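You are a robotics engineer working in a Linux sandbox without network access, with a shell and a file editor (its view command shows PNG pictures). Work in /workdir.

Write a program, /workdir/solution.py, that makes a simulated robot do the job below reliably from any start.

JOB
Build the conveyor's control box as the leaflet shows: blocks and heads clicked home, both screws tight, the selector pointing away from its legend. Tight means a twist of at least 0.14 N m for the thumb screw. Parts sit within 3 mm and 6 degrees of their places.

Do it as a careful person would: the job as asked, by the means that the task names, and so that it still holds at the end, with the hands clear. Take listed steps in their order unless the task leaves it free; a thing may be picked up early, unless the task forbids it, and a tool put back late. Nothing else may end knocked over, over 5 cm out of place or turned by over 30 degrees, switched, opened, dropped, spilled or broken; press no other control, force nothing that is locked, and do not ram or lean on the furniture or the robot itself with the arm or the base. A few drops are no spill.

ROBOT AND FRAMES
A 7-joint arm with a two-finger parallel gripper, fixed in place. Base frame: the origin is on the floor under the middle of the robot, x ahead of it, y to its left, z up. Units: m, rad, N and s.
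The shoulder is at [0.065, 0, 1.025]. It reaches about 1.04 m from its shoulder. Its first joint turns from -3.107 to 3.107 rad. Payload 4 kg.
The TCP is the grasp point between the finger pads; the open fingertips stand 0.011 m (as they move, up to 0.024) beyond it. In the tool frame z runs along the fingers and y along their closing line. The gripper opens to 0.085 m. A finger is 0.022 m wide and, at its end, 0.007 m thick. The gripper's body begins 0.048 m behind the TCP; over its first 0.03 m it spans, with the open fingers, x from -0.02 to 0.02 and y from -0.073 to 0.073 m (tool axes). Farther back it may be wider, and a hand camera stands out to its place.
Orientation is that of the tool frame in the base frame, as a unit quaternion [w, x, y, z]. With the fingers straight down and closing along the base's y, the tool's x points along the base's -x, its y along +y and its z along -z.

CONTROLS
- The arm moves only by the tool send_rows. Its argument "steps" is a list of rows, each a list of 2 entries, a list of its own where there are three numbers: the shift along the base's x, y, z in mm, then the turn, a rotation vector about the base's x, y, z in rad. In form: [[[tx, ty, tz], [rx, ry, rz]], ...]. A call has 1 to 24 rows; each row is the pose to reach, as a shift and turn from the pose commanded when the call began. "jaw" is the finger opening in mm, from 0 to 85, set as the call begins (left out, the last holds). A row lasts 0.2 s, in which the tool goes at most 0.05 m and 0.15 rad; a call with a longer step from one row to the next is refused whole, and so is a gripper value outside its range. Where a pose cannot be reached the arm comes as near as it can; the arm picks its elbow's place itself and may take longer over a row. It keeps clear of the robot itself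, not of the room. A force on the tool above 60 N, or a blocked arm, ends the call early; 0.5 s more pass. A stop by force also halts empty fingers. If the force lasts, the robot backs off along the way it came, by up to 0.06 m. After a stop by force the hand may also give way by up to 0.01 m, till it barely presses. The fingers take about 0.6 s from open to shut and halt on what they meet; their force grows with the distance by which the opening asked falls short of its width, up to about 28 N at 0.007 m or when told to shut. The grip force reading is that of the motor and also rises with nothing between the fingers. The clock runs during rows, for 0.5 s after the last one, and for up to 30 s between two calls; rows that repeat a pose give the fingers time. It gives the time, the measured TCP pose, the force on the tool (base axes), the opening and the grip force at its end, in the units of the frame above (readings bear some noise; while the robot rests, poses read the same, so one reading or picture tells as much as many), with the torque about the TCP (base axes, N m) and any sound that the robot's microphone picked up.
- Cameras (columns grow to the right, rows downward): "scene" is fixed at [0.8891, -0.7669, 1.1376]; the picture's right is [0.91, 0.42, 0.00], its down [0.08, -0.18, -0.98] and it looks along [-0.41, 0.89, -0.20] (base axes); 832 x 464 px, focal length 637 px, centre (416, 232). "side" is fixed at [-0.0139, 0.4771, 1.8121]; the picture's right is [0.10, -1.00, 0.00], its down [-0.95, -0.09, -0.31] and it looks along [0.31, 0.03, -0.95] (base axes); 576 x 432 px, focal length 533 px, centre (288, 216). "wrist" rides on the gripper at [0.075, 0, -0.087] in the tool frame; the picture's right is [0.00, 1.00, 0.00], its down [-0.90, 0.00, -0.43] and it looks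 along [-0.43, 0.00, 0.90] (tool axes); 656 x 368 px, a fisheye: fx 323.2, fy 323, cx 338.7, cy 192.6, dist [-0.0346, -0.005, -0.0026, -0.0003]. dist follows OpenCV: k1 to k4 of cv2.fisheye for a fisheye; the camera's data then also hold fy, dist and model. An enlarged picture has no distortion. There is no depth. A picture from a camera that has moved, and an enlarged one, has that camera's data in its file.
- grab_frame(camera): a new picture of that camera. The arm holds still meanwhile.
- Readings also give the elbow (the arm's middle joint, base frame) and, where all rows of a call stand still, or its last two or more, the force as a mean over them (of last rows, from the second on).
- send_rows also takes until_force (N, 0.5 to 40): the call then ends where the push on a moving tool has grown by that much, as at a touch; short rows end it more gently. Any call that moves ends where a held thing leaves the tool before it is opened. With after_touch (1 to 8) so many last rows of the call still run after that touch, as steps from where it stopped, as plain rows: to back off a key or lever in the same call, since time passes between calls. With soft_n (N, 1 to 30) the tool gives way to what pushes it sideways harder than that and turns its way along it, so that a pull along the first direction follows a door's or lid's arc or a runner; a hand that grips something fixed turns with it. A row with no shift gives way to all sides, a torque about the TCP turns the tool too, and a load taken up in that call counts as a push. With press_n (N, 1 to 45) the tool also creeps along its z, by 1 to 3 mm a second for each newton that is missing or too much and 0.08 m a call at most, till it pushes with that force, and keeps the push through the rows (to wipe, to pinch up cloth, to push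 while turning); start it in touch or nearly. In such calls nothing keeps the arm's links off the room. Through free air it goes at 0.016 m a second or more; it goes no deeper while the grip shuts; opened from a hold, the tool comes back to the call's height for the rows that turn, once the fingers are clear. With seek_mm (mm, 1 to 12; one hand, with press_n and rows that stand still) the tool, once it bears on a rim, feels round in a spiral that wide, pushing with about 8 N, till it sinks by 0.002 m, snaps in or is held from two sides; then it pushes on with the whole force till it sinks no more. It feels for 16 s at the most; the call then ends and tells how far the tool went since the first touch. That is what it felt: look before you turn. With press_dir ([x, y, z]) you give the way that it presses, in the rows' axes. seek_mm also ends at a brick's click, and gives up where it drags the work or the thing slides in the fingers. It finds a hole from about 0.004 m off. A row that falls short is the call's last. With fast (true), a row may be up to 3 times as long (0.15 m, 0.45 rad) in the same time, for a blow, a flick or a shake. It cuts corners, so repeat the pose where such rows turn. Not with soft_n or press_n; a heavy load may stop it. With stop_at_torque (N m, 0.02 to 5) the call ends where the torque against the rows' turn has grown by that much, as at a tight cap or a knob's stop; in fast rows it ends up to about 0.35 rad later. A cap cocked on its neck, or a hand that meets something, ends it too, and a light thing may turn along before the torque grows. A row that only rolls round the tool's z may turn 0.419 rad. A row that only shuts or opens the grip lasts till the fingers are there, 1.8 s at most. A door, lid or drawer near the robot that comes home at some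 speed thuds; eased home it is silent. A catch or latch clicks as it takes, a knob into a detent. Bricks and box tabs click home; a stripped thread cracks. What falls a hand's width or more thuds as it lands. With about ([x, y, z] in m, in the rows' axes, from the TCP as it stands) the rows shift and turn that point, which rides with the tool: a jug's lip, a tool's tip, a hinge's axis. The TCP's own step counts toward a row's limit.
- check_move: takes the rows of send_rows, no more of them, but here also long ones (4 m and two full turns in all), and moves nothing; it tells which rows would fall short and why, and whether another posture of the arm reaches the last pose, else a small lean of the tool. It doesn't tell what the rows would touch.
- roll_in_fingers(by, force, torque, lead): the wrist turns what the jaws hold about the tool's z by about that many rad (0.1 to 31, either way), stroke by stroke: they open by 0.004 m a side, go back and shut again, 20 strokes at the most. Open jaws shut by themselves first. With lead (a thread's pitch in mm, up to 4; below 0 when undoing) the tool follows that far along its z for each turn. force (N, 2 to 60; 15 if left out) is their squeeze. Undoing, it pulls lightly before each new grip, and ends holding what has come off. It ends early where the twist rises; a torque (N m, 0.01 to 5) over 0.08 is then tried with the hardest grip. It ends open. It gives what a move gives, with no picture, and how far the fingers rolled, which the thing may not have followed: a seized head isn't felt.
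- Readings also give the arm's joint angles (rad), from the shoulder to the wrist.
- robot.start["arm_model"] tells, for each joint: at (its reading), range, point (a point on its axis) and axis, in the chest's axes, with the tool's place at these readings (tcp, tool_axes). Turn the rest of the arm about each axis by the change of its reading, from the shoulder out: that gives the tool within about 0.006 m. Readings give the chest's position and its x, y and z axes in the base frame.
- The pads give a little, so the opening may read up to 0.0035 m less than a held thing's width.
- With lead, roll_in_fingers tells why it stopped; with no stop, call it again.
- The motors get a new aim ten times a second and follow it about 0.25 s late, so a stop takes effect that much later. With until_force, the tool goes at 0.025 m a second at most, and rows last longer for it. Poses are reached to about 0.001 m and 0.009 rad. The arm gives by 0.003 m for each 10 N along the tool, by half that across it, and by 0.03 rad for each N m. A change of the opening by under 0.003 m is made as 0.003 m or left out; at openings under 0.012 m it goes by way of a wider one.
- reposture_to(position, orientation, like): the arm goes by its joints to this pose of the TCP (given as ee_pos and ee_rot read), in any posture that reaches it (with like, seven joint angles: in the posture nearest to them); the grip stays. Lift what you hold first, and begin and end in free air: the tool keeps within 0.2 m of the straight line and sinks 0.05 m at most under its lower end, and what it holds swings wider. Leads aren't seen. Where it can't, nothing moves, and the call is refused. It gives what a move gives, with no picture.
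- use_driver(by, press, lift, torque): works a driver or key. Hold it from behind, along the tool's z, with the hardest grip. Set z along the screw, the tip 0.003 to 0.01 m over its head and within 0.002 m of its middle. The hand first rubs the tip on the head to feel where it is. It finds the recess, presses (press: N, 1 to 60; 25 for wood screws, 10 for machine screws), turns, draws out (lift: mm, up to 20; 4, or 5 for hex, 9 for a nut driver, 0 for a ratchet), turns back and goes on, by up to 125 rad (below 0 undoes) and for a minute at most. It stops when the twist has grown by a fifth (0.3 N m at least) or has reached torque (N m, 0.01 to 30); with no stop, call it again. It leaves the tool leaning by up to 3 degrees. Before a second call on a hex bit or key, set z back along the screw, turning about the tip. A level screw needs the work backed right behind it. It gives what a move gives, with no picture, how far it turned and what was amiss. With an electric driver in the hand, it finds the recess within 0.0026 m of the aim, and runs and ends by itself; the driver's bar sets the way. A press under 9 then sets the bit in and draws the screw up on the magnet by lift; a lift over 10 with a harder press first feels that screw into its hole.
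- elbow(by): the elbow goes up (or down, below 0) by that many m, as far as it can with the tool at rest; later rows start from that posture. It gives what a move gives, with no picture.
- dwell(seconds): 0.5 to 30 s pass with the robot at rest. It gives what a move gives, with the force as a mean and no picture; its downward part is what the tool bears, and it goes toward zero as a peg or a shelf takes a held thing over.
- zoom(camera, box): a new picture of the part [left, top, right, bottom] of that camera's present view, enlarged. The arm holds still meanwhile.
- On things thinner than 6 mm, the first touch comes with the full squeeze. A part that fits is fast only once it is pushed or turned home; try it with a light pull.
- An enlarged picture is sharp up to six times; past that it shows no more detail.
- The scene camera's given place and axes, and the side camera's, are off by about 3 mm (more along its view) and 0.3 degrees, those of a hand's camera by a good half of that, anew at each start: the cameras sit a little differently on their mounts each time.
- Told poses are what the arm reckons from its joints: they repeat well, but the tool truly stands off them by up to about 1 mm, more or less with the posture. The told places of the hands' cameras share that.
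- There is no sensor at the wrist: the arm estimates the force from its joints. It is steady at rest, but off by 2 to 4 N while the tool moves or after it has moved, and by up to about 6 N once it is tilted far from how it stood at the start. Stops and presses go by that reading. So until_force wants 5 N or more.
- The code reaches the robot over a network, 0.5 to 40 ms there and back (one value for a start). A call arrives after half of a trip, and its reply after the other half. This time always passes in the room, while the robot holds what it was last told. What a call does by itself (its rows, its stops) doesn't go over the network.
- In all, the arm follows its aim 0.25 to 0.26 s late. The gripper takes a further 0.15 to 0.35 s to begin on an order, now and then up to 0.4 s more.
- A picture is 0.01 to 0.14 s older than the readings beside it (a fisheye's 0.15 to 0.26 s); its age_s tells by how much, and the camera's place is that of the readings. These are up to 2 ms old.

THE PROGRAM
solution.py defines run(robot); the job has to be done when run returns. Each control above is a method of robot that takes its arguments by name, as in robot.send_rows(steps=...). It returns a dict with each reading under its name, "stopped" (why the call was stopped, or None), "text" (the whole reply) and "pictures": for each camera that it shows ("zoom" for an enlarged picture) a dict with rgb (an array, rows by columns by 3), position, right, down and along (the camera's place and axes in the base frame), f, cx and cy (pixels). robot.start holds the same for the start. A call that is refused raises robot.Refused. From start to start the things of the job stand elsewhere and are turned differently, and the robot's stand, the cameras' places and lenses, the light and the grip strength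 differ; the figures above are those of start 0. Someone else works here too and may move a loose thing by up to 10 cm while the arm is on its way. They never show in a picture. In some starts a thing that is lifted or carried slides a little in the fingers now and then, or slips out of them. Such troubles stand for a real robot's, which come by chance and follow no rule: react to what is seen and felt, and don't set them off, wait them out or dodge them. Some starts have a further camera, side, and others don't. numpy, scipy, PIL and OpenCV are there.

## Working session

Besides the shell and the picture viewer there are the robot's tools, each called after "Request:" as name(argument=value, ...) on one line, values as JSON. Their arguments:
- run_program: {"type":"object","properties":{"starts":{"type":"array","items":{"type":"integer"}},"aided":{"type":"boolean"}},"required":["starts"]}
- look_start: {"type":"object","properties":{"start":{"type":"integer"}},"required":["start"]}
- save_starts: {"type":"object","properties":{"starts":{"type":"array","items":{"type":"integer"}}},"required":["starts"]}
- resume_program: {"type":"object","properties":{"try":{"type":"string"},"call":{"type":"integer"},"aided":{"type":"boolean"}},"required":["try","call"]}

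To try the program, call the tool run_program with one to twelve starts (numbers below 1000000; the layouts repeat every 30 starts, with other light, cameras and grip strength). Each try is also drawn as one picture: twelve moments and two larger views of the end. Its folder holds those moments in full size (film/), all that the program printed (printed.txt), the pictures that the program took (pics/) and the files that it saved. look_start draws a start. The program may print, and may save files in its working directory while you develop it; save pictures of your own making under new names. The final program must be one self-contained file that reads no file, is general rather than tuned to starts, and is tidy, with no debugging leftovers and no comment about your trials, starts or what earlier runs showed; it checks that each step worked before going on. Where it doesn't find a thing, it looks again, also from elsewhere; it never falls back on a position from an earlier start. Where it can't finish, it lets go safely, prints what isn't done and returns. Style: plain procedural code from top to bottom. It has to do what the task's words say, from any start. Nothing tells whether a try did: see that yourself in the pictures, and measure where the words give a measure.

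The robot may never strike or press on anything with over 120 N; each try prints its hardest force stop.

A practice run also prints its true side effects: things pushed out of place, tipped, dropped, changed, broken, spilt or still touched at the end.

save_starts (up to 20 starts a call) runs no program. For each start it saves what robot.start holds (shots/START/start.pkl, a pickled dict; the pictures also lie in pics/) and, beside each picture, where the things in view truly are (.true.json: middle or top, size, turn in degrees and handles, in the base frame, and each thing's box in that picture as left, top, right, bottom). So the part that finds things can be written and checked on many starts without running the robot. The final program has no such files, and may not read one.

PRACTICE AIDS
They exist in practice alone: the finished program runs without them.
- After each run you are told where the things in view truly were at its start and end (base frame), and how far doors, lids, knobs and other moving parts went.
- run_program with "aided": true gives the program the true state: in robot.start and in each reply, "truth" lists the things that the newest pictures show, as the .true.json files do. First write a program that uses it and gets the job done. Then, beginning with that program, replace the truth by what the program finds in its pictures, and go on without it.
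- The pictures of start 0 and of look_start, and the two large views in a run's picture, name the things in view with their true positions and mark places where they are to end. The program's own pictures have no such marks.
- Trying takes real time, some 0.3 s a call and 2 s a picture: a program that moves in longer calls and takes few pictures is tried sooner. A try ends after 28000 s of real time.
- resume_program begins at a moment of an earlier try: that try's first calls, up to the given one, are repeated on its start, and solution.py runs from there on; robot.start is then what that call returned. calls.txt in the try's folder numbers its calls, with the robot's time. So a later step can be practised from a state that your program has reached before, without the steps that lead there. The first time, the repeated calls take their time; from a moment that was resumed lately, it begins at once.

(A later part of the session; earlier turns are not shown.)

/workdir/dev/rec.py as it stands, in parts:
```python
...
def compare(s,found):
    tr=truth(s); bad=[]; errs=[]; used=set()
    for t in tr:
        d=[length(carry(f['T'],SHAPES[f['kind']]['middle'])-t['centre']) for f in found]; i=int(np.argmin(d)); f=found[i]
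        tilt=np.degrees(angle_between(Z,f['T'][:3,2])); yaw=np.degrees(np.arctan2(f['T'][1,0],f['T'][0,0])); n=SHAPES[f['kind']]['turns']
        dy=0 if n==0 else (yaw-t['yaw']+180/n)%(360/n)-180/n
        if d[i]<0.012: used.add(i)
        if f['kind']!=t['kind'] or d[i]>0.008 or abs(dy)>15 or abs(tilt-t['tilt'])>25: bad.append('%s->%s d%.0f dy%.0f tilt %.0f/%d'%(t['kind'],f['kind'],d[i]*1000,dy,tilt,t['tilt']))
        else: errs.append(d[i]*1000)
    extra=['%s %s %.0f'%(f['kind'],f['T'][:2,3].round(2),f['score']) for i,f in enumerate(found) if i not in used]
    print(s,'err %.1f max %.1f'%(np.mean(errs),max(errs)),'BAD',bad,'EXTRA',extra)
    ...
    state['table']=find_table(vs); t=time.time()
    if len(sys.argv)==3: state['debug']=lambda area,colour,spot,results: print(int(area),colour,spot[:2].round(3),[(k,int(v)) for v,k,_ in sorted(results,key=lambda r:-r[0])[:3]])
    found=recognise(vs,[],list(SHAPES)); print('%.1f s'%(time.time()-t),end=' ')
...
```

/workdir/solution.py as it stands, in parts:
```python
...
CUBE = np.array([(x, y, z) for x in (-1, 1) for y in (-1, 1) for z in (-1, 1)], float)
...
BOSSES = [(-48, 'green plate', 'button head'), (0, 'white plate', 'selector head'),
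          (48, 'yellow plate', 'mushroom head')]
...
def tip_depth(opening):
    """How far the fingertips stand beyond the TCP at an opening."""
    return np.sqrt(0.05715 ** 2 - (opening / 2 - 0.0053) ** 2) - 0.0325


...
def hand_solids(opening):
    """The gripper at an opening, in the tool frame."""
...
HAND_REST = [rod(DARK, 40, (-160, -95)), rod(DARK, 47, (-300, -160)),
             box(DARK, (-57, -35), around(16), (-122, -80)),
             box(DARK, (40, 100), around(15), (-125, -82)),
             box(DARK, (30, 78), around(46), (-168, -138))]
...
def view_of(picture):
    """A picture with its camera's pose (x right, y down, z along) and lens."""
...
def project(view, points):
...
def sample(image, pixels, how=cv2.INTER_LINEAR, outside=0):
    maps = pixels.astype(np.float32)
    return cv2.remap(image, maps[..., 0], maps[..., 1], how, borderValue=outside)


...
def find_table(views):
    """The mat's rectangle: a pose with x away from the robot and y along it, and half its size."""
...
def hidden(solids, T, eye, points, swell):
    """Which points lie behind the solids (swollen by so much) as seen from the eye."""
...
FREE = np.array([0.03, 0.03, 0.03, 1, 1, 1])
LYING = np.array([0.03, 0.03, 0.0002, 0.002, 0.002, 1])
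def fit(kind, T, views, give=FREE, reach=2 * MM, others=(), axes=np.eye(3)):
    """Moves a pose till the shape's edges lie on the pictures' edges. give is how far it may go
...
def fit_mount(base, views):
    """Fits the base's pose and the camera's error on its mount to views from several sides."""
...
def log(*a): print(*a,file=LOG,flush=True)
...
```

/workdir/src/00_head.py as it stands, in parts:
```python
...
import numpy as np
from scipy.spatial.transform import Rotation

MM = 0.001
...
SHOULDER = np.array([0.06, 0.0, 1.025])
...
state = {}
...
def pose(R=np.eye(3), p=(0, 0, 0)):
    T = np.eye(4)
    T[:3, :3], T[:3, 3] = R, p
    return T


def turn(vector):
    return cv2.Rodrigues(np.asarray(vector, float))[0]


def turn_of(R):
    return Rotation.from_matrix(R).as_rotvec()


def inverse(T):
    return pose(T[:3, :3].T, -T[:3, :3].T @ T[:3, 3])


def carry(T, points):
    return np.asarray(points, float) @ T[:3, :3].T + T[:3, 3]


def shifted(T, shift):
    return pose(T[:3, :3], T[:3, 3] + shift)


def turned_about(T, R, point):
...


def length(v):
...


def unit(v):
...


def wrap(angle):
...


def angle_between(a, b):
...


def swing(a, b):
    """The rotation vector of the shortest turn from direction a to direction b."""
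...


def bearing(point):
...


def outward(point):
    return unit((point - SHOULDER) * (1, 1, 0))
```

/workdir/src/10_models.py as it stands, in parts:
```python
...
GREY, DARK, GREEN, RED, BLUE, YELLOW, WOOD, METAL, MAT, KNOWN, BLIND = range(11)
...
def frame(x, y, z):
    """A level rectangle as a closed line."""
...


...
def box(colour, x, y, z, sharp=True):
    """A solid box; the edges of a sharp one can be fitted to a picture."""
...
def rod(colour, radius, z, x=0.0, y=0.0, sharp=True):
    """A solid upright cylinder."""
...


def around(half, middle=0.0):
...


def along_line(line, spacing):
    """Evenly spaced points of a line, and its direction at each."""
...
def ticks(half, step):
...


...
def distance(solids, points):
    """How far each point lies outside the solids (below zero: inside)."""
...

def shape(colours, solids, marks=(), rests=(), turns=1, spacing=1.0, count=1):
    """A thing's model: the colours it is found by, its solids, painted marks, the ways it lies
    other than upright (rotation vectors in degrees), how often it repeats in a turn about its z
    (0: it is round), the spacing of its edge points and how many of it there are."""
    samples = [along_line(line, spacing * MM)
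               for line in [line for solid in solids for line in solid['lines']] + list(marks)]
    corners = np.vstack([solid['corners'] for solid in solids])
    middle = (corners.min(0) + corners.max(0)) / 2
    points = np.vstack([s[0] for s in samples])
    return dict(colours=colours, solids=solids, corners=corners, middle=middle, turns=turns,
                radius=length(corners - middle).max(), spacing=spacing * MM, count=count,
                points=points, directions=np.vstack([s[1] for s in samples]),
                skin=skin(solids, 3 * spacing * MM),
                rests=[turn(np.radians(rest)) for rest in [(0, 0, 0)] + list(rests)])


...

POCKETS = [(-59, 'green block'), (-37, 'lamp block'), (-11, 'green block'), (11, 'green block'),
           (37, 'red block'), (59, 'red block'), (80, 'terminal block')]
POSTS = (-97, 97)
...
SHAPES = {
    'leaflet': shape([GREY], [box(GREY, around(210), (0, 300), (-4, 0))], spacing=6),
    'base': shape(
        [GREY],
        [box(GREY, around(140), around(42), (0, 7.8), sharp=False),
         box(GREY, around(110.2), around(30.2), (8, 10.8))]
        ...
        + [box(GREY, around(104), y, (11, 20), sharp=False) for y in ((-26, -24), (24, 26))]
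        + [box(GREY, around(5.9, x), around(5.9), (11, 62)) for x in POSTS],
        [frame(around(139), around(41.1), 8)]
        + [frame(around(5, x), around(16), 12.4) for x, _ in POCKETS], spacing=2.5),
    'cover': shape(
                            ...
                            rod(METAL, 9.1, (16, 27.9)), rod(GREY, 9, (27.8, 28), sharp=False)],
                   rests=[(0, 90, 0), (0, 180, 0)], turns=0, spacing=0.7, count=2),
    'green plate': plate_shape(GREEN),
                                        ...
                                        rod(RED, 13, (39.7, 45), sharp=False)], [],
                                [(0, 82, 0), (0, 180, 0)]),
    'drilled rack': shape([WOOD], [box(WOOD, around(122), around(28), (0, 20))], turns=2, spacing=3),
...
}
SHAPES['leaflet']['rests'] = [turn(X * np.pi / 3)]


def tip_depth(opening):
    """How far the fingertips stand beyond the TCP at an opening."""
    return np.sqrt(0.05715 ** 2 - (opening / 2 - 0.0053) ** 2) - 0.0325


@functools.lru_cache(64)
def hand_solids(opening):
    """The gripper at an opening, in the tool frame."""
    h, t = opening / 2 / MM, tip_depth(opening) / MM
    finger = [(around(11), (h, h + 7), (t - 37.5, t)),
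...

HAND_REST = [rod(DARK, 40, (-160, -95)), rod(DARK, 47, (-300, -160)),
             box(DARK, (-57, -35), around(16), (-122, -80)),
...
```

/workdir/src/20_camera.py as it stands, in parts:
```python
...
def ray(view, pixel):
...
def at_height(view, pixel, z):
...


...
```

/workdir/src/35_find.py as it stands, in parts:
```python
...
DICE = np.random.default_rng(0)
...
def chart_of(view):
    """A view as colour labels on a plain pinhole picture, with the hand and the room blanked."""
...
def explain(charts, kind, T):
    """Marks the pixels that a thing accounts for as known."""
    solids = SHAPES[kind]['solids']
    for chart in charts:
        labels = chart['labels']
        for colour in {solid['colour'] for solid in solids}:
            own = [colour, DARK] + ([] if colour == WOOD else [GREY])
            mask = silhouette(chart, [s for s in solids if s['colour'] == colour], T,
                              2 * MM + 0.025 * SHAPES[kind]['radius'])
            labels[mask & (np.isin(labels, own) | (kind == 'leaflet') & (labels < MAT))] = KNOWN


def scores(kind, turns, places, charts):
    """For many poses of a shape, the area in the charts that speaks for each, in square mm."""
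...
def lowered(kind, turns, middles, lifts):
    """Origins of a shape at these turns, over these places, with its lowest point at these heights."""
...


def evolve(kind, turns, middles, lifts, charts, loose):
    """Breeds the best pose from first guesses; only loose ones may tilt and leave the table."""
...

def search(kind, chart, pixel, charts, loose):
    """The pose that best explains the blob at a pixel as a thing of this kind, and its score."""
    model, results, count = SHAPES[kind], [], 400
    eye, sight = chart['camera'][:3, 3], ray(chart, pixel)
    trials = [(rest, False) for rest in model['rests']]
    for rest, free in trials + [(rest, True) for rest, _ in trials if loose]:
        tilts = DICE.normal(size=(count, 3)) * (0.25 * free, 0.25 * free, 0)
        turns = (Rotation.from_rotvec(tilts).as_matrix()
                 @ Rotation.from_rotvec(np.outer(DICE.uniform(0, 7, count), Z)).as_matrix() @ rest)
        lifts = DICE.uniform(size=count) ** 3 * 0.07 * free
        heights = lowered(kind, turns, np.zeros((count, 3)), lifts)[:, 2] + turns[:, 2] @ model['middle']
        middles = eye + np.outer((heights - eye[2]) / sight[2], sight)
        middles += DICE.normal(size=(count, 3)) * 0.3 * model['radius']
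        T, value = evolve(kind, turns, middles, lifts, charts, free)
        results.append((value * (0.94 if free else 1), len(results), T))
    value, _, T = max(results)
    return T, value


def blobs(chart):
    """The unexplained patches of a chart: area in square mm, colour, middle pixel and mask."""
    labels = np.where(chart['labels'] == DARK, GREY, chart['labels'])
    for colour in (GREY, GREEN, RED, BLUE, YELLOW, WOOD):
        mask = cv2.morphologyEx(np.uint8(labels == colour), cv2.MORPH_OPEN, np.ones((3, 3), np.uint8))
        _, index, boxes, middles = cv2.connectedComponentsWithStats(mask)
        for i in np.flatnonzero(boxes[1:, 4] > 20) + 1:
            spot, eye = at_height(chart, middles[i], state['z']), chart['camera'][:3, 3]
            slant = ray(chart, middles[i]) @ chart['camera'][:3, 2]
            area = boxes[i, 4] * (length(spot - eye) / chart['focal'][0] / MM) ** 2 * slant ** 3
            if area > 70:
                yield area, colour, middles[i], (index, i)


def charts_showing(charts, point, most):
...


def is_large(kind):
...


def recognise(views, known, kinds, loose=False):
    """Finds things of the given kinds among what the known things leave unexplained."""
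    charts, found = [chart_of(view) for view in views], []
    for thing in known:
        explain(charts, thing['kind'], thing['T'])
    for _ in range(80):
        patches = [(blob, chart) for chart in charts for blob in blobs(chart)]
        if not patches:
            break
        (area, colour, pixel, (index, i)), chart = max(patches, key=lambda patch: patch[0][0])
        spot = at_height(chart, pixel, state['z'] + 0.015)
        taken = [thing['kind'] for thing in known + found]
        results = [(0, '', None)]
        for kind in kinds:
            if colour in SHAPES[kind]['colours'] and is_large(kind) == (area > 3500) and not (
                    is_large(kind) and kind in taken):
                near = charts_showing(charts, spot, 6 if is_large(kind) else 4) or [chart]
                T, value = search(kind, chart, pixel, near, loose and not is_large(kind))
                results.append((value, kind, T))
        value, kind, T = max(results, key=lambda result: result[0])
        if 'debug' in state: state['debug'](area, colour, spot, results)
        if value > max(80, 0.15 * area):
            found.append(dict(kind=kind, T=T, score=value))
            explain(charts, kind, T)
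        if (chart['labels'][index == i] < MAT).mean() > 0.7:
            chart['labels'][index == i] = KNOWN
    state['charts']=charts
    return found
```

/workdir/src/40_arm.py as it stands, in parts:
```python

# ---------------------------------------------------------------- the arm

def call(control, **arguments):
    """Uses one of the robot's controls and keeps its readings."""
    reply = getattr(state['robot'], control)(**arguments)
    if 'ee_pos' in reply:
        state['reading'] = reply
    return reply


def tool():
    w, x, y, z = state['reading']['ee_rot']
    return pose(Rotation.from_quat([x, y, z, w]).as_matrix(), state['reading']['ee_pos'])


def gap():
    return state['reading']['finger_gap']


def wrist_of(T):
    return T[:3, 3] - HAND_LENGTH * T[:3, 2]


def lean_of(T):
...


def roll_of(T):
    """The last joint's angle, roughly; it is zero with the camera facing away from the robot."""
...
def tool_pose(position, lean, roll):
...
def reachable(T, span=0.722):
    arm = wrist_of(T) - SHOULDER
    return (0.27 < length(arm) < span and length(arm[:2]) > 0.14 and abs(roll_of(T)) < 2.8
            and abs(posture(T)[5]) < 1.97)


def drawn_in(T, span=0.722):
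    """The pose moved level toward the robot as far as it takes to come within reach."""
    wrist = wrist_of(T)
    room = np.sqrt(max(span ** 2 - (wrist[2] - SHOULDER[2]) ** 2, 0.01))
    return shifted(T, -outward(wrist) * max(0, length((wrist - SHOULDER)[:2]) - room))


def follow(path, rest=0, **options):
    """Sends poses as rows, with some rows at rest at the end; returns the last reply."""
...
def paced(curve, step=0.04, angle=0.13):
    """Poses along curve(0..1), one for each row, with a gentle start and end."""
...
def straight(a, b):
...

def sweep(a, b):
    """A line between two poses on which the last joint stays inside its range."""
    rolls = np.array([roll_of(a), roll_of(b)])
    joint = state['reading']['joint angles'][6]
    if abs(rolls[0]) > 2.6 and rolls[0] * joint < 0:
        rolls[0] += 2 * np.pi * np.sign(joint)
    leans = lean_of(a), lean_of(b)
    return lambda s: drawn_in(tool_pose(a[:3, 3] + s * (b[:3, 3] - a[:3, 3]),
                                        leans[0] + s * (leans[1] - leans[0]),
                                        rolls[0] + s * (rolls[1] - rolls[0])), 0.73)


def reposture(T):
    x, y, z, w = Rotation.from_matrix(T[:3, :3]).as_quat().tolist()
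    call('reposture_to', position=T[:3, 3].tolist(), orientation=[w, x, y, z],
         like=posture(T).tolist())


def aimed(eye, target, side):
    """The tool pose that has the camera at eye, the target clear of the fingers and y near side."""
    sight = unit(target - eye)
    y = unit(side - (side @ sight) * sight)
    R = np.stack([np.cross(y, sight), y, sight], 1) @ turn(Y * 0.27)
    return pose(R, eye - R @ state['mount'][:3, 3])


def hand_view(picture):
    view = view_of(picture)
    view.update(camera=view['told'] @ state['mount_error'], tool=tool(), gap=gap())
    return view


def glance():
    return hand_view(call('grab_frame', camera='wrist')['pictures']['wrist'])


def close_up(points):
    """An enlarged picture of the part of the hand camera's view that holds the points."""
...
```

```bash
cd /workdir && python3 - <<'EOF'
import re
p='src/10_models.py'; s=open(p).read()
a=s.index('def shape('); b=s.index('POCKETS =')
s=s[:a]+'''def shape(colours, solids, marks=(), rests=(), turns=1, spacing=1.0, count=1, grips=()):
    """A thing's model: the colours it is found by, its solids, painted marks, the ways it lies
    other than upright (rotation vectors in degrees), how often it repeats in a turn about its z
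    (0: it is round), the spacing of its edge points, how many of it there are, and its grips
    (the point between the fingertips, the closing line and the width)."""
    lines = [line for solid in solids for line in solid['lines']] + list(marks)
    samples = [along_line(line, spacing * MM) for line in lines]
    corners = np.vstack([solid['corners'] for solid in solids])
    middle = (corners.min(0) + corners.max(0)) / 2
    points = np.vstack([s[0] for s in samples])
    return dict(colours=colours, solids=solids, corners=corners, middle=middle, turns=turns,
                radius=length(corners - middle).max(), spacing=spacing * MM, count=count,
                lines=lines, points=points, directions=np.vstack([s[1] for s in samples]),
                skin=skin(solids, 3 * spacing * MM),
                cloud=np.vstack([corners, points[::2], skin(solids, (2 * spacing + 1) * MM)[0]]),
                rests=[turn(np.radians(rest)) for rest in [(0, 0, 0)] + list(rests)],
                grips=[(np.array(at) * MM, line, width * MM) for at, line, width in grips])


def round_grips(z, width):
    return [((0, 0, z), turn(Z * angle) @ X, width) for angle in np.arange(12) * np.pi / 12]


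def block_shape(colour, plunger, count):
    solids = [box(colour, around(5.85), around(17.8), (0, 27.9))]
    solids += [rod(METAL, 3, (27.9, 28.5), y=y) for y in ((-12, 0, 12), (-12, 12))[plunger]]
    if plunger:
        solids.append(rod(GREY if colour == GREY else DARK, 3, (27.9, 32.7)))
    rests = [(0, 90, 0), (90, 0, 0)] + [(180, 0, 0)] * (not plunger)
    return shape([colour], solids, rests=rests, turns=2, count=count,
                 grips=[((0, 0, 17), Y, 35.8), ((0, 0, 17), X, 11.8)])


def plate_shape(colour):
    bars = [((-20, 20), (-29, -14.4)), ((-20, 20), (14.4, 18)),
            ((-20, -14.4), around(14.4)), ((14.4, 20), around(14.4))]
    marks = box(colour, around(19.9), (-28.9, 17.9), (0, 3.8))['lines']
    marks += [frame(around(14.4), around(14.4), z) for z in (0, 2.7)]
    return shape([colour], [box(colour, x, y, (0, 3.8), sharp=False) for x, y in bars], marks,
                 spacing=0.9, grips=[((0, -5.5, 5.5), Y, 47), ((0, -5.5, 5.5), X, 40)])


def head_shape(colours, top, marks, rests, turns=0, grip=(19.5, 32.9)):
    solids = [rod(DARK, 10.5, (0, 13)), rod(METAL, 16.4, (13, 22.4))] + top
    return shape(colours, solids, marks, rests, turns, spacing=1.1, grips=round_grips(*grip))


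'''+s[b:]
s=s.replace("""    'base': shape(
""","""    'leaflet foot': shape([], [box(GREY, around(215), (0, 210), (0, 30))], spacing=6),
    'base': shape(
""")
s=s.replace("""        + [frame(around(5, x), around(16), 12.4) for x, _ in POCKETS], spacing=2.5),""",
"""        + [frame(around(5, x), around(16), 12.4) for x, _ in POCKETS], spacing=2.5,
        grips=[((x, 0, 48), line, 11.8) for x in POSTS for line in (X, Y)]),""")
s=s.replace("""for x in POSTS],
        spacing=2.5),""","""for x in POSTS],
        spacing=2.5, grips=[((0, 0, 34), Y, 59.8)]),""")
s=s.replace("turns=0, spacing=0.7, count=2),","turns=0, spacing=0.7, count=2,\n                   grips=round_grips(22, 18.2)),")
s=s.replace("[(0, 82, 0), (0, 180, 0)]),","[(0, 82, 0), (0, 180, 0)], grip=(35.5, 38.1)),")
s=s.replace("rod(DARK, 47, (-300, -160))","rod(DARK, 47, (-360, -160))")
s=s.replace('''SHAPES['leaflet']['rests'] = [turn(X * np.pi / 3)]
''','''SHAPES['leaflet']['rests'] = [turn(X * np.pi / 3)]


def add_to_base(kind, shift):
    """Makes a mounted part one with the base, which the cover's edges stand for once it is on."""
    base, part = SHAPES['base'], SHAPES[kind]
    solids = base['solids'] + [dict(s, middle=s['middle'] + shift, corners=s['corners'] + shift)
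                               for s in part['solids']]
    lines = [line + shift for line in part['lines']] if kind == 'cover' else base['lines']
    whole = shape([GREY], [dict(s, lines=[], sharp=False) for s in solids], lines, spacing=2.5)
    SHAPES['base'] = dict(whole, grips=base['grips'])
''')
open(p,'w').write(s)

p='src/35_find.py'; s=open(p).read()
s=s.replace('''    solids = SHAPES[kind]['solids']
    for chart in charts:
        labels = chart['labels']
''','''    solids = SHAPES[kind]['solids']
    if kind == 'leaflet':
        explain(charts, 'leaflet foot', T @ pose(SHAPES[kind]['rests'][0].T))
    for chart in charts:
        labels = chart['labels']
''')
s=s.replace("(kind == 'leaflet') & (labels < MAT)","('leaflet' in kind) & (labels < MAT)")
a=s.index('def search('); b=s.index('def blobs(')
s=s[:a]+'''def search(kind, chart, pixel, charts, loose):
    """Poses that explain the blob at a pixel as a thing of this kind, each with its score: one
    for each way it can rest on the table and, if loose, as many that lean or lie on something."""
    model, results, count = SHAPES[kind], [], 400
    eye, sight = chart['camera'][:3, 3], ray(chart, pixel)
    for free in (False, True)[:1 + loose]:
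        for rest in model['rests']:
            tilts = DICE.normal(size=(count, 3)) * (0.25 * free, 0.25 * free, 0)
            spins = np.outer(DICE.uniform(0, 2 * np.pi, count), Z)
            turns = (Rotation.from_rotvec(tilts) * Rotation.from_rotvec(spins)).as_matrix() @ rest
            lifts = DICE.uniform(size=count) ** 3 * 0.08 * free
            heights = lowered(kind, turns, np.zeros((count, 3)), lifts) + turns @ model['middle']
            middles = eye + np.outer((heights[:, 2] - eye[2]) / sight[2], sight)
            middles += DICE.normal(size=(count, 3)) * 0.3 * model['radius']
            T, value = evolve(kind, turns, middles, lifts, charts, free)
            value *= (0.92 if free else 1) * (1 if T[2, 2] > 0.7 else 0.88)
            results.append(dict(kind=kind, T=T, score=value))
    return results


'''+s[b:]
a=s.index('def recognise(')
s=s[:a]+'''def middle_of(thing):
    return carry(thing['T'], SHAPES[thing['kind']]['middle'])


def recognise(views, known, kinds):
    """Finds things of the given kinds among what the known things leave unexplained."""
    charts, found = [chart_of(view) for view in views], []
    for thing in known:
        explain(charts, thing['kind'], thing['T'])
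    for _ in range(80):
        patches = [(blob, chart) for chart in charts for blob in blobs(chart)]
        if not patches:
            break
        (area, colour, pixel, (index, i)), chart = max(patches, key=lambda patch: patch[0][0])
        spot, large = at_height(chart, pixel, state['z'] + 0.015), area > 3500
        taken = [thing for thing in known + found if is_large(thing['kind'])]
        loose = not large and any(
            distance(SHAPES[thing['kind']]['solids'], carry(inverse(thing['T']), [spot]))[0] < 0.04
            for thing in taken)
        near = charts_showing(charts, spot, 6 if large else 4) or [chart]
        results = [result for kind in kinds
                   if colour in SHAPES[kind]['colours'] and is_large(kind) == large
                   and kind not in [thing['kind'] for thing in taken]
                   for result in search(kind, chart, pixel, near, loose)]
        best = max(results, key=lambda result: result['score'], default=None)
        if 'debug' in state: state['debug'](area, colour, spot, results)  #dev
        if best and best['score'] > max(120, 0.15 * area):
            found.append(best)
            explain(charts, best['kind'], best['T'])
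        if (chart['labels'][index == i] < MAT).mean() > 0.7:
            chart['labels'][index == i] = KNOWN
    state['charts'] = charts  #dev
    return found
'''
open(p,'w').write(s)
p='dev/rec.py'; s=open(p).read()
s=s.replace("[(k,int(v)) for v,k,_ in sorted(results,key=lambda r:-r[0])[:3]]","[(r['kind'],int(r['score'])) for r in sorted(results,key=lambda r:-r['score'])[:3]]")
s=s.replace("for i,f in enumerate(found) if i not in used]","for i,f in enumerate(found) if i not in used and not is_large(f['kind'])]")
open(p,'w').write(s)
EOF
python3 dev/rec.py 007 1 3 9 & python3 dev/rec.py 007 18 23 26; wait
```

```text
38.6 s 1 err 2.1 max 4.2 BAD ['selector head->selector head d2 dy-177 tilt 0/0'] EXTRA ['mushroom head [ 0.37 -0.24] 1686', 'white plate [ 0.48 -0.27] 130']
24.3 s 3 err 1.4 max 4.0 BAD ['red block->mushroom head d11 dy0 tilt 82/0', 'selector head->selector head d1 dy173 tilt 0/0'] EXTRA ['mushroom head [0.55 0.51] 1904']
31.3 s 9 err 1.7 max 3.4 BAD ['selector head->selector head d2 dy173 tilt 0/0'] EXTRA ['mushroom head [0.52 0.25] 1030', 'white plate [0.58 0.14] 160']
36.0 s 18 err 3.3 max 5.9 BAD ['red block->red block d4 dy3 tilt 90/0', 'terminal block->terminal block d1 dy-2 tilt 180/0'] EXTRA ['mushroom head [0.28 0.33] 1882', 'white plate [0.56 0.1 ] 144']
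28.1 s 23 err 3.9 max 6.0 BAD [] EXTRA ['mushroom head [ 0.4  -0.18] 1579', 'mushroom head [ 0.57 -0.78] 346', 'white plate [0.7  0.21] 172']
48.2 s 26 err 2.7 max 4.1 BAD ['screw->screw d6 dy0 tilt 0/180', 'selector head->selector head d4 dy-167 tilt 0/0'] EXTRA ['mushroom head [0.38 0.41] 1833', 'white plate [0.67 0.14] 210']
```

```bash
cd /workdir && python3 - <<'EOF'
p='src/40_arm.py'; s=open(p).read()
s=s.replace('''# ---------------------------------------------------------------- the arm

def call(control, **arguments):
    """Uses one of the robot's controls and keeps its readings."""
    reply = getattr(state['robot'], control)(**arguments)
    if 'ee_pos' in reply:
        state['reading'] = reply
    return reply
''','''# ---------------------------------------------------------------- the arm

STILL = [[0, 0, 0], [0, 0, 0]]


class Mishap(Exception):
    """A step went otherwise than planned and has to be begun again."""


def call(control, **arguments):
    """Uses one of the robot's controls and keeps its readings."""
    try:
        reply = getattr(state['robot'], control)(**arguments)
    except state['robot'].Refused as refusal:
        raise Mishap(f'{control} was refused: {refusal}')
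    trace(control, arguments, reply)  #dev
    if 'ee_pos' in reply:
        state['reading'] = reply
    state['snaps'] += any(line.startswith('heard') and 'snap' in line
                          for line in reply['text'].splitlines())
    return reply
''')
s=s.replace('''    return (0.27 < length(arm) < span and length(arm[:2]) > 0.14 and abs(roll_of(T)) < 2.8
''','''    return (0.27 < length(arm) < span and length(arm[:2]) > 0.14 and abs(roll_of(T)) < 2.95
''')
a=s.index('def sweep('); b=s.index('def reposture(')
s=s[:a]+'''def sweep(a, b):
    """A line between two poses that skirts the robot and keeps the last joint inside its range."""
    rolls = np.array([roll_of(a), roll_of(b)])
    if abs(rolls[0]) > 2.6 and rolls[0] * state['reading']['joint angles'][6] < 0:
        rolls[0] -= 2 * np.pi * np.sign(rolls[0])
    leans = lean_of(a), lean_of(b)
    least = min(span_of(a[:3, 3]), span_of(b[:3, 3]), 0.4)

    def curve(s):
        point = a[:3, 3] + s * (b[:3, 3] - a[:3, 3])
        return tool_pose(point + outward(point) * max(0, least - span_of(point)),
                         leans[0] + s * (leans[1] - leans[0]), rolls[0] + s * (rolls[1] - rolls[0]))
    return curve


def apart(a, b):
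    """The distance and the angle between two poses."""
    return np.array([length(a[:3, 3] - b[:3, 3]), length(turn_of(a[:3, :3] @ b[:3, :3].T))])


def move(path, rest=1, **options):
    """Follows poses through free air."""
    reply = follow(path, rest, **options)
    if reply['stopped']:
        raise Mishap(reply['stopped'])


def settle(T):
    """Goes the short way to a pose, and again till the readings agree with it."""
    for _ in range(4):
        if (apart(tool(), T) < (0.25 * MM, 0.004)).all():
            break
        move(paced(straight(tool(), T), 0.02, 0.08))


'''+s[b:]
s=s.replace("room = np.sqrt(max(span ** 2 - (wrist[2] - SHOULDER[2]) ** 2, 0.01))\n    return shifted(T, -outward(wrist) * max(0, length((wrist - SHOULDER)[:2]) - room))",
"most = np.sqrt(max(span ** 2 - (wrist[2] - SHOULDER[2]) ** 2, 0.01))\n    return shifted(T, -outward(wrist) * max(0, span_of(wrist) - most))")
s=s.replace("length(arm[:2]) > 0.14","span_of(wrist_of(T)) > 0.14")
open(p,'w').write(s)
p='src/00_head.py'; s=open(p).read()
s=s.replace('''def outward(point):''','''def span_of(point):
    return length((point - SHOULDER)[..., :2])


def outward(point):''')
s=s.replace("from scipy.spatial.transform","from scipy.spatial import cKDTree\nfrom scipy.spatial.transform")
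open(p,'w').write(s)
EOF
cat > src/45_move.py <<'EOF'


# ---------------------------------------------------------------- moving among the things

SPARE = 8 * MM  # The hand's body and camera keep this much more distance than its fingers.
REST_CORNERS = np.vstack([solid['corners'] for solid in HAND_REST])


def things_but(*skip):
    return [thing for thing in state['things'] if not any(thing is other for other in skip)]


def cloud_of(things):
    """Points on the surfaces of some things."""
    return np.vstack([np.zeros((0, 3))]
                     + [carry(thing['T'], SHAPES[thing['kind']]['cloud']) for thing in things])


def screens_of(things, point):
    """The solids and poses of the things that may stand in front of a point."""
    return [(SHAPES[thing['kind']]['solids'], thing['T']) for thing in things
            if length(middle_of(thing) - point) < SHAPES[thing['kind']]['radius'] + 0.14]


def bottom_of(kind, T):
    return carry(T, SHAPES[kind]['corners'])[:, 2].min()


def hand_bottom(T, opening):
    """The height of the hand's lowest point."""
    corners = np.vstack([solid['corners'] for solid in hand_solids(round(opening, 3))])
    return min(carry(T, corners)[:, 2].min(), carry(T, REST_CORNERS)[:, 2].min() - SPARE)


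def hand_room(T, opening, cloud):
    """The distance from the hand to the nearest of some points, up to 0.03."""
    local = carry(inverse(T), cloud)
    local = local[(length(local[:, :2]) < 0.14) & (local[:, 2] < 0.055)]
    near = local[(np.abs(local[:, 0]) < 0.05) & (local[:, 2] > -0.13)]
    return min(distance(hand_solids(round(opening, 3)), near).min(initial=0.03),
               distance(HAND_REST, local[local[:, 2] < -0.04]).min(initial=1) - SPARE)


def thing_room(kind, T, cloud):
    """The distance from a thing to the nearest of some points, up to 0.03."""
    model, local = SHAPES[kind], carry(inverse(T), cloud)
    near = local[length(local - model['middle']) < model['radius'] + 0.03]
    return distance(model['solids'], near).min(initial=0.03)


def passes(T, opening, cloud, floor):
    """Whether the hand, and what it holds, is well clear of the things and above a height."""
    held = state['held']
    if held and (bottom_of(held['kind'], T @ held['H']) < floor
                 or thing_room(held['kind'], T @ held['H'], cloud) < 0.01):
        return False
    return hand_bottom(T, opening) > floor and hand_room(T, opening, cloud) > 0.01


def travel(goal, opening=None):
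    """Goes up as far as the things on the way demand, across and down to a pose."""
    start, cloud, width = tool(), cloud_of(state['things']), max(gap(), opening or 0)
    curve, height = sweep(start, goal), state['z']
    floor = state['z'] + (0.07 if (apart(start, goal) > (0.03, 0.4)).any() else 0)

    def lifted(s):
        T = curve(s)
        return drawn_in(shifted(T, Z * max(0, height - T[2, 3])), 0.726)
    for s in np.linspace(0, 1, 2 * len(paced(curve)) + 1):
        while height < state['z'] + 0.4 and not passes(lifted(s), width, cloud, floor):
            height += 0.005
    path = []
    for leg, step in ((straight(start, lifted(0)), 0.025), (lifted, 0.04),
                      (straight(lifted(1), goal), 0.025)):
        path += paced(leg, step) + [leg(1)]
    move(path, 0, **({} if opening is None else {'jaw': opening / MM}))
    if (apart(tool(), goal) > (0.004, 0.04)).any():
        note('travel fell short', apart(tool(), goal))  #dev
        high = max(height, state['z'] + 0.2)
        move(paced(straight(tool(), drawn_in(shifted(tool(), Z * max(0, high - tool()[2, 3]))))))
        reposture(drawn_in(shifted(goal, Z * max(0, high - goal[2, 3]))))
        move(paced(straight(tool(), goal), 0.025))
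    if (apart(tool(), goal) > (0.004, 0.04)).any():
        raise Mishap('the arm fell short of its goal')
EOF
cat > src/50_look.py <<'EOF'


# ---------------------------------------------------------------- looking

SURE, FAIR = 0.6, 0.33  # Shares of a shape's edges that a fit has to find.
UPRIGHT = np.array([0.03, 0.03, 0.002, 0.001, 0.001, 1])


def survey_poses(attempt):
    """Two rows of poses that look down on the whole table, a little different at each attempt."""
    table, half = state['table']
    poses = []
    for row, (depth, count) in enumerate(((0.03, 5), (0.33, 6))):
        for y in np.linspace(-1, 1, count)[::1 - 2 * row] * (half[1] - 0.13):
            shift = DICE.uniform(-0.05, 0.05, 3) * (attempt > 0)
            eye = carry(table, shift + (depth - half[0], y, 0.4))
            for span in sorted(np.arange(0.2, 0.8, 0.01), key=lambda r: abs(r - span_of(eye))):
                there = eye + outward(eye) * (span - span_of(eye))
                options = [aimed(there, there - Z, table[:3, 0])]
                if reachable(options[0]):
                    poses += options
                    break
    return poses[::-1] if length((poses[-1] - tool())[:2, 3]) < length((poses[0] - tool())[:2, 3]) else poses


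def survey():
    """Looks over the whole table and lists anew all that lies on it."""
    views, poses = [], survey_poses(state['surveys'])
    if not state['things']:
        move(paced(straight(tool(), drawn_in(shifted(tool(), Z * max(0, poses[0][2, 3] - tool()[2, 3]))))))
        reposture(poses[0])
    for T in poses:
        travel(T, 0.085)
        views.append(glance())
    if not state['surveys']:
        state['table'] = find_table(views)
    state['surveys'] += 1
    keep('survey', views)  #dev
    things = recognise(views, [], [kind for kind in SHAPES if state['left'].get(kind, 1)])
    note('survey', [(t['kind'], desc(t['T']), int(t['score'])) for t in things])  #dev
    bases = [thing for thing in things if thing['kind'] == 'base']
    state['things'] = things
    if not bases:
        raise Mishap('the base is not to be seen')
    state['base'] = bases[0]


def viewpoints(thing, reach, rolls):
    """Tool poses that look at a thing from that far: cost, direction to the camera and pose."""
    model, target = SHAPES[thing['kind']], middle_of(thing)
    cloud, screens = cloud_of(state['things']), screens_of(things_but(thing), target)
    marks = carry(thing['T'], model['points'][::len(model['points']) // 30])
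    for tilt in (0.3, 0.55, 0.8):
        for heading in bearing(target) + np.arange(8) * np.pi / 4:
            way = turn(Z * heading) @ turn(Y * tilt) @ Z
            eye = target + reach * way
            lost = sum(hidden(solids, T, eye, marks, -MM).mean() for solids, T in screens)
            for roll in rolls:
                T = aimed(eye, target, turn(Z * (bearing(target) + roll)) @ -Y)
                if (reachable(T, 0.715) and abs(roll_of(T)) < 2.5
                        and passes(T, 0.085, cloud, state['z'] + 0.03)):
                    yield (tilt + 4 * lost + 0.7 * length(lean_of(T))
                           + 0.15 * abs(roll_of(T) - roll_of(tool()))), way, T


def stereo(thing, reach=None, rolls=(-1.4, 0, 1.4), vary=0.0):
    """Two enlarged pictures of a thing from different sides."""
    model = SHAPES[thing['kind']]
    reach = reach or (0.27 if is_large(thing['kind']) else 0.2)
    options = [(cost + vary * DICE.uniform(), way, T) for cost, way, T in viewpoints(thing, reach, rolls)]
    options = sorted(options, key=lambda option: option[0])[:40]
    pairs = [(a[0] + b[0] + 6 * max(0, 0.58 - angle_between(a[1], b[1]))
              + 0.2 * abs(roll_of(a[2]) - roll_of(b[2])), a[2], b[2])
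             for i, a in enumerate(options) for b in options[:i]]
    views = []
    for T in sorted(min(pairs, key=lambda pair: pair[0])[1:] if pairs else [],
                    key=lambda T: length((T - tool())[:3, 3])):
        travel(T, 0.085)
        views.append(close_up(np.vstack([carry(thing['T'], model['corners']),
                                         middle_of(thing) + CUBE * (0.036, 0.036, 0)])))
    return views


def levelled(kind, T):
    middle = carry(T, SHAPES[kind]['middle'])
    return turned_about(T, turn(swing(T[:3, 2], Z)), middle)


def brightness(views, points):
    return np.mean([sample(view['rgb'], project(view, points[None])).mean() for view in views])


def refined(guess, views, screens):
    """A guess fitted to the pictures' edges; a thing that is nearly upright is taken as that."""
    kind = guess['kind']
    T, share = fit(kind, guess['T'], views, FREE * (1, 1, 1, 0.1, 0.1, 1), 3 * MM, screens)
    if angle_between(T[:3, 2], Z) < 0.09:
        level, level_share = fit(kind, levelled(kind, T), views, UPRIGHT, MM, screens)
        if level_share > share - 0.03:
            T, share = level, level_share
    if kind == 'selector head':
        line = np.outer(np.linspace(5, 13, 9), Y * MM) + Z * 41.7 * MM
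        other = T @ pose(turn(Z * np.pi))
        if brightness(views, carry(other, line)) > brightness(views, carry(T, line)):
            T, share = fit(kind, other, views, FREE / 30, MM, screens)
    return dict(guess, T=T, share=share)


def identify(thing, views):
    """What the pictures show at a thing's place: the thing itself, refined, or a better guess."""
    kind, spot, others = thing['kind'], middle_of(thing), things_but(thing)
    screens = screens_of([other for other in others if is_large(other['kind'])], spot)
    guesses = [thing]
    if 'plate' in kind:
        guesses += [dict(thing, T=turned_about(thing['T'], turn(thing['T'][:3, 2] * k * np.pi / 2), spot))
                    for k in (1, 2, 3)]
    results = [refined(guess, views, screens) for guess in guesses]
    best = max(results, key=lambda result: result['share'])
    note('identify', kind, desc(best['T']), round(best['share'], 2))  #dev
    if best['share'] > SURE or is_large(kind):
        return best
    charts = [chart_of(view) for view in views]
    for other in others:
        explain(charts, other['kind'], other['T'])
    patches = [(length(project(chart, spot) - blob[2]) / chart['focal'][0] - np.sqrt(blob[0]) / 200, blob, chart)
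               for chart in charts for blob in blobs(chart)]
    if patches:
        _, (_, colour, pixel, _), chart = min(patches, key=lambda patch: patch[0])
        guesses = [guess for other in SHAPES if colour in SHAPES[other]['colours']
                   and not is_large(other) and state['left'][other]
                   for guess in search(other, chart, pixel, charts, True)]
        guesses.sort(key=lambda guess: -guess['score'])
        results += [refined(guess, views, screens) for guess in guesses[:8]]
    for result in results:
        result['score'] = scores(result['kind'], result['T'][None, :3, :3], result['T'][None, :3, 3], charts)[0]
    most = max(1, max(result['score'] for result in results))
    results.sort(key=lambda result: -result['share'] - 0.7 * result['score'] / most)
    note('   searched', [(r['kind'], desc(r['T']), round(r['share'], 2), int(r['score'])) for r in results[:4]])  #dev
    return results[0]


def inspect(thing, vary=0.0):
    """Looks closely at a thing and brings its entry up to date; returns the pictures."""
    for _ in range(3):
        views, before = stereo(thing, vary=vary), middle_of(thing)
        keep('inspect', (views, thing, things_but(thing)))  #dev
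        result = identify(thing, views) if views else dict(share=0)
        if result['share'] < FAIR:
            break
        thing.update(result)
        if length(middle_of(thing) - before) < 0.02:
            return views
    state['things'] = things_but(thing)
    raise Mishap(f"the {thing['kind']} is not where it was")


def calibrate():
    """Measures the table's height and the camera's seat on the hand, by looking at the base."""
    base = state['base']
    views = [view for roll, reach in ((-2.1, 0.3), (-0.7, 0.19), (0.7, 0.3), (2.1, 0.19))
             for view in stereo(base, reach, [roll])]
    keep('calibrate', (views, base))  #dev
    T = fit('base', base['T'], views, UPRIGHT * (1, 1, 5, 1, 1, 1), 5 * MM)[0]
    T, error = fit_mount(T, views)
    T, share = fit('base', levelled('base', T), views, UPRIGHT, 0.5 * MM)
    note('calibrated', desc(T), round(share, 2), error[:3, 3] * 1000, turn_of(error[:3, :3]) * 1000)  #dev
    if share < FAIR:
        raise Mishap('the base is not where it was')
    for thing in things_but(base):
        thing['T'] = shifted(thing['T'], Z * (T[2, 3] - state['z']))
    base['T'] = T
    state.update(mount_error=error, z=T[2, 3])
EOF
cat > src/60_plan.py <<'EOF'


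# ---------------------------------------------------------------- choosing grasps and places

APPROACH = 0.045
PAD = np.stack(np.meshgrid(np.arange(-10, 11, 2), [0], -0.4 - np.arange(30)), -1).reshape(-1, 3) * MM


def pad_area(kind, H, width):
    """How many square mm of the less covered finger pad lie on a held thing."""
    pads = [carry(inverse(H), PAD + (0, side * (width / 2 - MM), tip_depth(width))) for side in (-1, 1)]
    return min(2 * (distance(SHAPES[kind]['solids'], pad) < 0).sum() for pad in pads)


def lean_cost(T):
    lean = length(lean_of(T))
    return 0.7 * lean + 2 * lean ** 2


def roll_cost(T):
    return 0.02 * abs(roll_of(T)) ** 3


def grasp_options(kind, T):
    """The grasps on a thing that the arm can reach and that clear the table, cheapest first."""
    options, bottom = [], bottom_of(kind, T)
    floor = bottom if abs(bottom - state['z']) < 2 * MM else state['z']
    for rank, (at, line, width) in enumerate(SHAPES[kind]['grips']):
        tips = CUBE[:4, 1:] * (0.011, width / 2 + 0.007)
        tips = np.c_[tips, np.full(4, tip_depth(width))]
        for y in np.outer((-1, 1), T[:3, :3] @ line):
            if abs(y[2]) > 0.65:
                continue
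            down = -T[:3, 2] if T[2, 2] > 0.6 else unit(y * y[2] - Z)
            for lean in np.radians([0, 4, 9, 14, 20, 27, 34, 41, 47, 53, 59, 65]):
                for z in {tuple(turn(y * lean * side) @ down) for side in (-1, 1)}:
                    G = pose(np.stack([np.cross(y, z), y, z], 1), carry(T, at))
                    G = G @ pose(p=Z * (5 * MM - tip_depth(width)))
                    G = shifted(G, T[:3, 2] * max(0, 0.5 * MM - carry(inverse(T) @ G, tips)[:, 2].min()))
                    G = shifted(G, Z * max(0, floor + 0.5 * MM - hand_bottom(G, width)))
                    if not (reachable(G) and reachable(G @ pose(p=-Z * APPROACH))):
                        continue
                    cost = lean_cost(G) + roll_cost(G) + 0.6 * rank * (len(SHAPES[kind]['grips']) == 2)
                    for lift in np.array([0, 1, 3, 6]) * MM:
                        H = inverse(shifted(G, Z * lift)) @ T
                        area = pad_area(kind, H, width)
                        options += [dict(cost=cost + 20 / area + 50 * lift + extra, H=H, width=width,
                                         opening=width + spare, margin=margin)
                                    for extra, spare, margin in ((0, 0.014, 3 * MM), (1.2, 0.007, 0.3 * MM))
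                                    if area > 5]
    return sorted(options, key=lambda option: option['cost'])


def can_take(option, T, cloud):
    if 'clear' not in option:
        G = T @ inverse(option['H'])
        option['clear'] = all(hand_room(G @ pose(p=-Z * back), option['opening'], cloud) > option['margin']
                              for back in np.linspace(0, APPROACH, 4))
    return option['clear']


def can_put(option, goal, cloud, hover):
    """Whether the hand can lower a thing to a pose, let go and draw back."""
    G = goal @ inverse(option['H'])
    poses = [G, shifted(G, Z * hover / 2), shifted(G, Z * hover), G @ pose(p=-Z * APPROACH)]
    return (all(map(reachable, poses)) and hand_bottom(G, option['width']) > state['z'] - 0.3 * MM
            and all(hand_room(T, option['width'] + 0.007, cloud) > 0.2 * MM for T in poses))


def seat_for(kind, option, seat, cloud):
    """The cost and the turn with which a grasp puts a part on its seat, or None."""
    H, count = option['H'], SHAPES[kind]['turns'] or 12
    if angle_between(H[:3, 2], -Z) > (1.15 if kind == 'screw' else 0.27):
        return None
    results = []
    for k in range(count):
        local = pose(turn(Z * 2 * np.pi * k / count), seat)
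        goal = state['base']['T'] @ local
        G = goal @ inverse(H)
        if can_put(option, goal, cloud, entry_of(kind) + HOVER):
            tight = max(0, 1 - hand_room(G, option['width'] + 0.007, cloud) / 0.006)
            results.append((lean_cost(G) + roll_cost(G) + tight, local))
    return min(results, key=lambda result: result[0], default=None)


def free_spots(kind, T, cloud):
    """Places on the table within easy reach, those that are free and near a pose first."""
    table, half = state['table']
    inset = half - 0.03 - min(SHAPES[kind]['radius'], 0.04)
    spots = carry(table, [(x, y, 0) for x in ticks(inset[0], 0.04) for y in ticks(inset[1], 0.04)])
    free = cKDTree(cloud[:, :2]).query(spots[:, :2])[0]
    cost = (length((spots - T[:3, 3])[:, :2]) + 12 * np.maximum(0, 0.085 - free)
            + 8 * np.maximum(0, np.abs(span_of(spots) - 0.51) - 0.09))
    return spots[np.argsort(cost)[:30 if is_large(kind) else 10]]


def laid(kind, R, spot):
    return pose(R, lowered(kind, R[None], spot[None], np.zeros(1))[0])


def next_rests(kind, T, G):
    """Turns in which a thing may be set down: extra cost, the turn at release and at rest."""
    tilt, R = swing(T[:3, 2], Z), T[:3, :3]
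    if kind != 'screw':
        upright = turn(tilt) @ R
        yield 0, upright, upright
        if length(tilt) > 1:
            yield 0.8, turn(tilt - 0.17 * unit(tilt)) @ R, upright
    if length(tilt) > 2.6:
        for side in (-1, 1):
            yield 3, turn(G[:3, 1] * side * np.pi / 2) @ R, turn(G[:3, 1] * side * np.pi / 2) @ R
    if length(tilt) > 1:
        yield 12, R, R


def plan(kind, T, seat, cloud, depth=2, options=None):
    """A grasp on a part, and with it either its turn on the seat or a place to set it down."""
    options, best = options or grasp_options(kind, T), None
    around_it = np.vstack([cloud[length(cloud - T[:3, 3]) < 0.45], cloud_of([dict(kind=kind, T=T)])])
    at_base = cloud[length(cloud - state['base']['T'][:3, 3]) < 0.5]
    for option in options:
        if best and option['cost'] > best['cost'] - 0.3:
            break
        if angle_between(option['H'][:3, 2], -Z) < 1.15 and can_take(option, T, around_it):
            cost, local = seat_for(kind, option, seat, at_base) or (np.inf, None)
            if local is not None and (not best or option['cost'] + cost < best['cost']):
                best = dict(option, cost=option['cost'] + cost, seat=local)
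    if best or depth == 0:
        return best
    ways, spots, tries = [], free_spots(kind, T, cloud), 0
    for option in options:
        for extra, R, rest in next_rests(kind, T, T @ inverse(option['H'])):
            G = laid(kind, R, spots[0]) @ inverse(option['H'])
            if hand_bottom(G, option['width']) > state['z']:
                ways.append((option['cost'] + extra + lean_cost(G), option, R, rest, G))
    for _, option, R, rest, G in sorted(ways, key=lambda way: way[0]):
        if not can_take(option, T, around_it):
            continue
        goals = []
        for rank, spot in enumerate(spots):
            for yaw in np.arange(12) * np.pi / 6:
                goal = laid(kind, turn(Z * yaw) @ R, spot)
                G = goal @ inverse(option['H'])
                if reachable(G, 0.7):
                    goals.append((0.1 * rank + roll_cost(G) + 0.05 * abs(wrap(yaw)) - G[:3, 2] @ outward(spot), goal,
                                  laid(kind, turn(Z * yaw) @ rest, spot)))
        for _, goal, after in sorted(goals, key=lambda goal: goal[0]):
            if thing_room(kind, goal, cloud) > 0.015 and can_put(option, goal, cloud, 0.02):
                best, tries = best or dict(option, place=goal), tries + 1
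                if plan(kind, after, seat, cloud, depth - 1):
                    return dict(option, place=goal)
                if tries > 8:
                    return best
    return best
EOF
cat > src/70_work.py <<'EOF'


# ---------------------------------------------------------------- picking, placing and mounting

HOVER = 0.012
PITCH = 0.8 * MM
SCREW_TRAVEL = 5 * MM


def entry_of(kind):
    """How far above its seat a part first meets the box."""
    return dict(block=5, cover=50, screw=8, plate=4.3, head=13)[kind.split()[-1]] * MM


def snaps_home(kind):
    return kind.endswith(('block', 'head'))


def set_jaw(opening):
    call('send_rows', steps=[STILL] * 2, jaw=opening / MM)


def check_grip():
    held = state['held']
    if not -4.5 * MM < gap() - held['width'] < 3 * MM:
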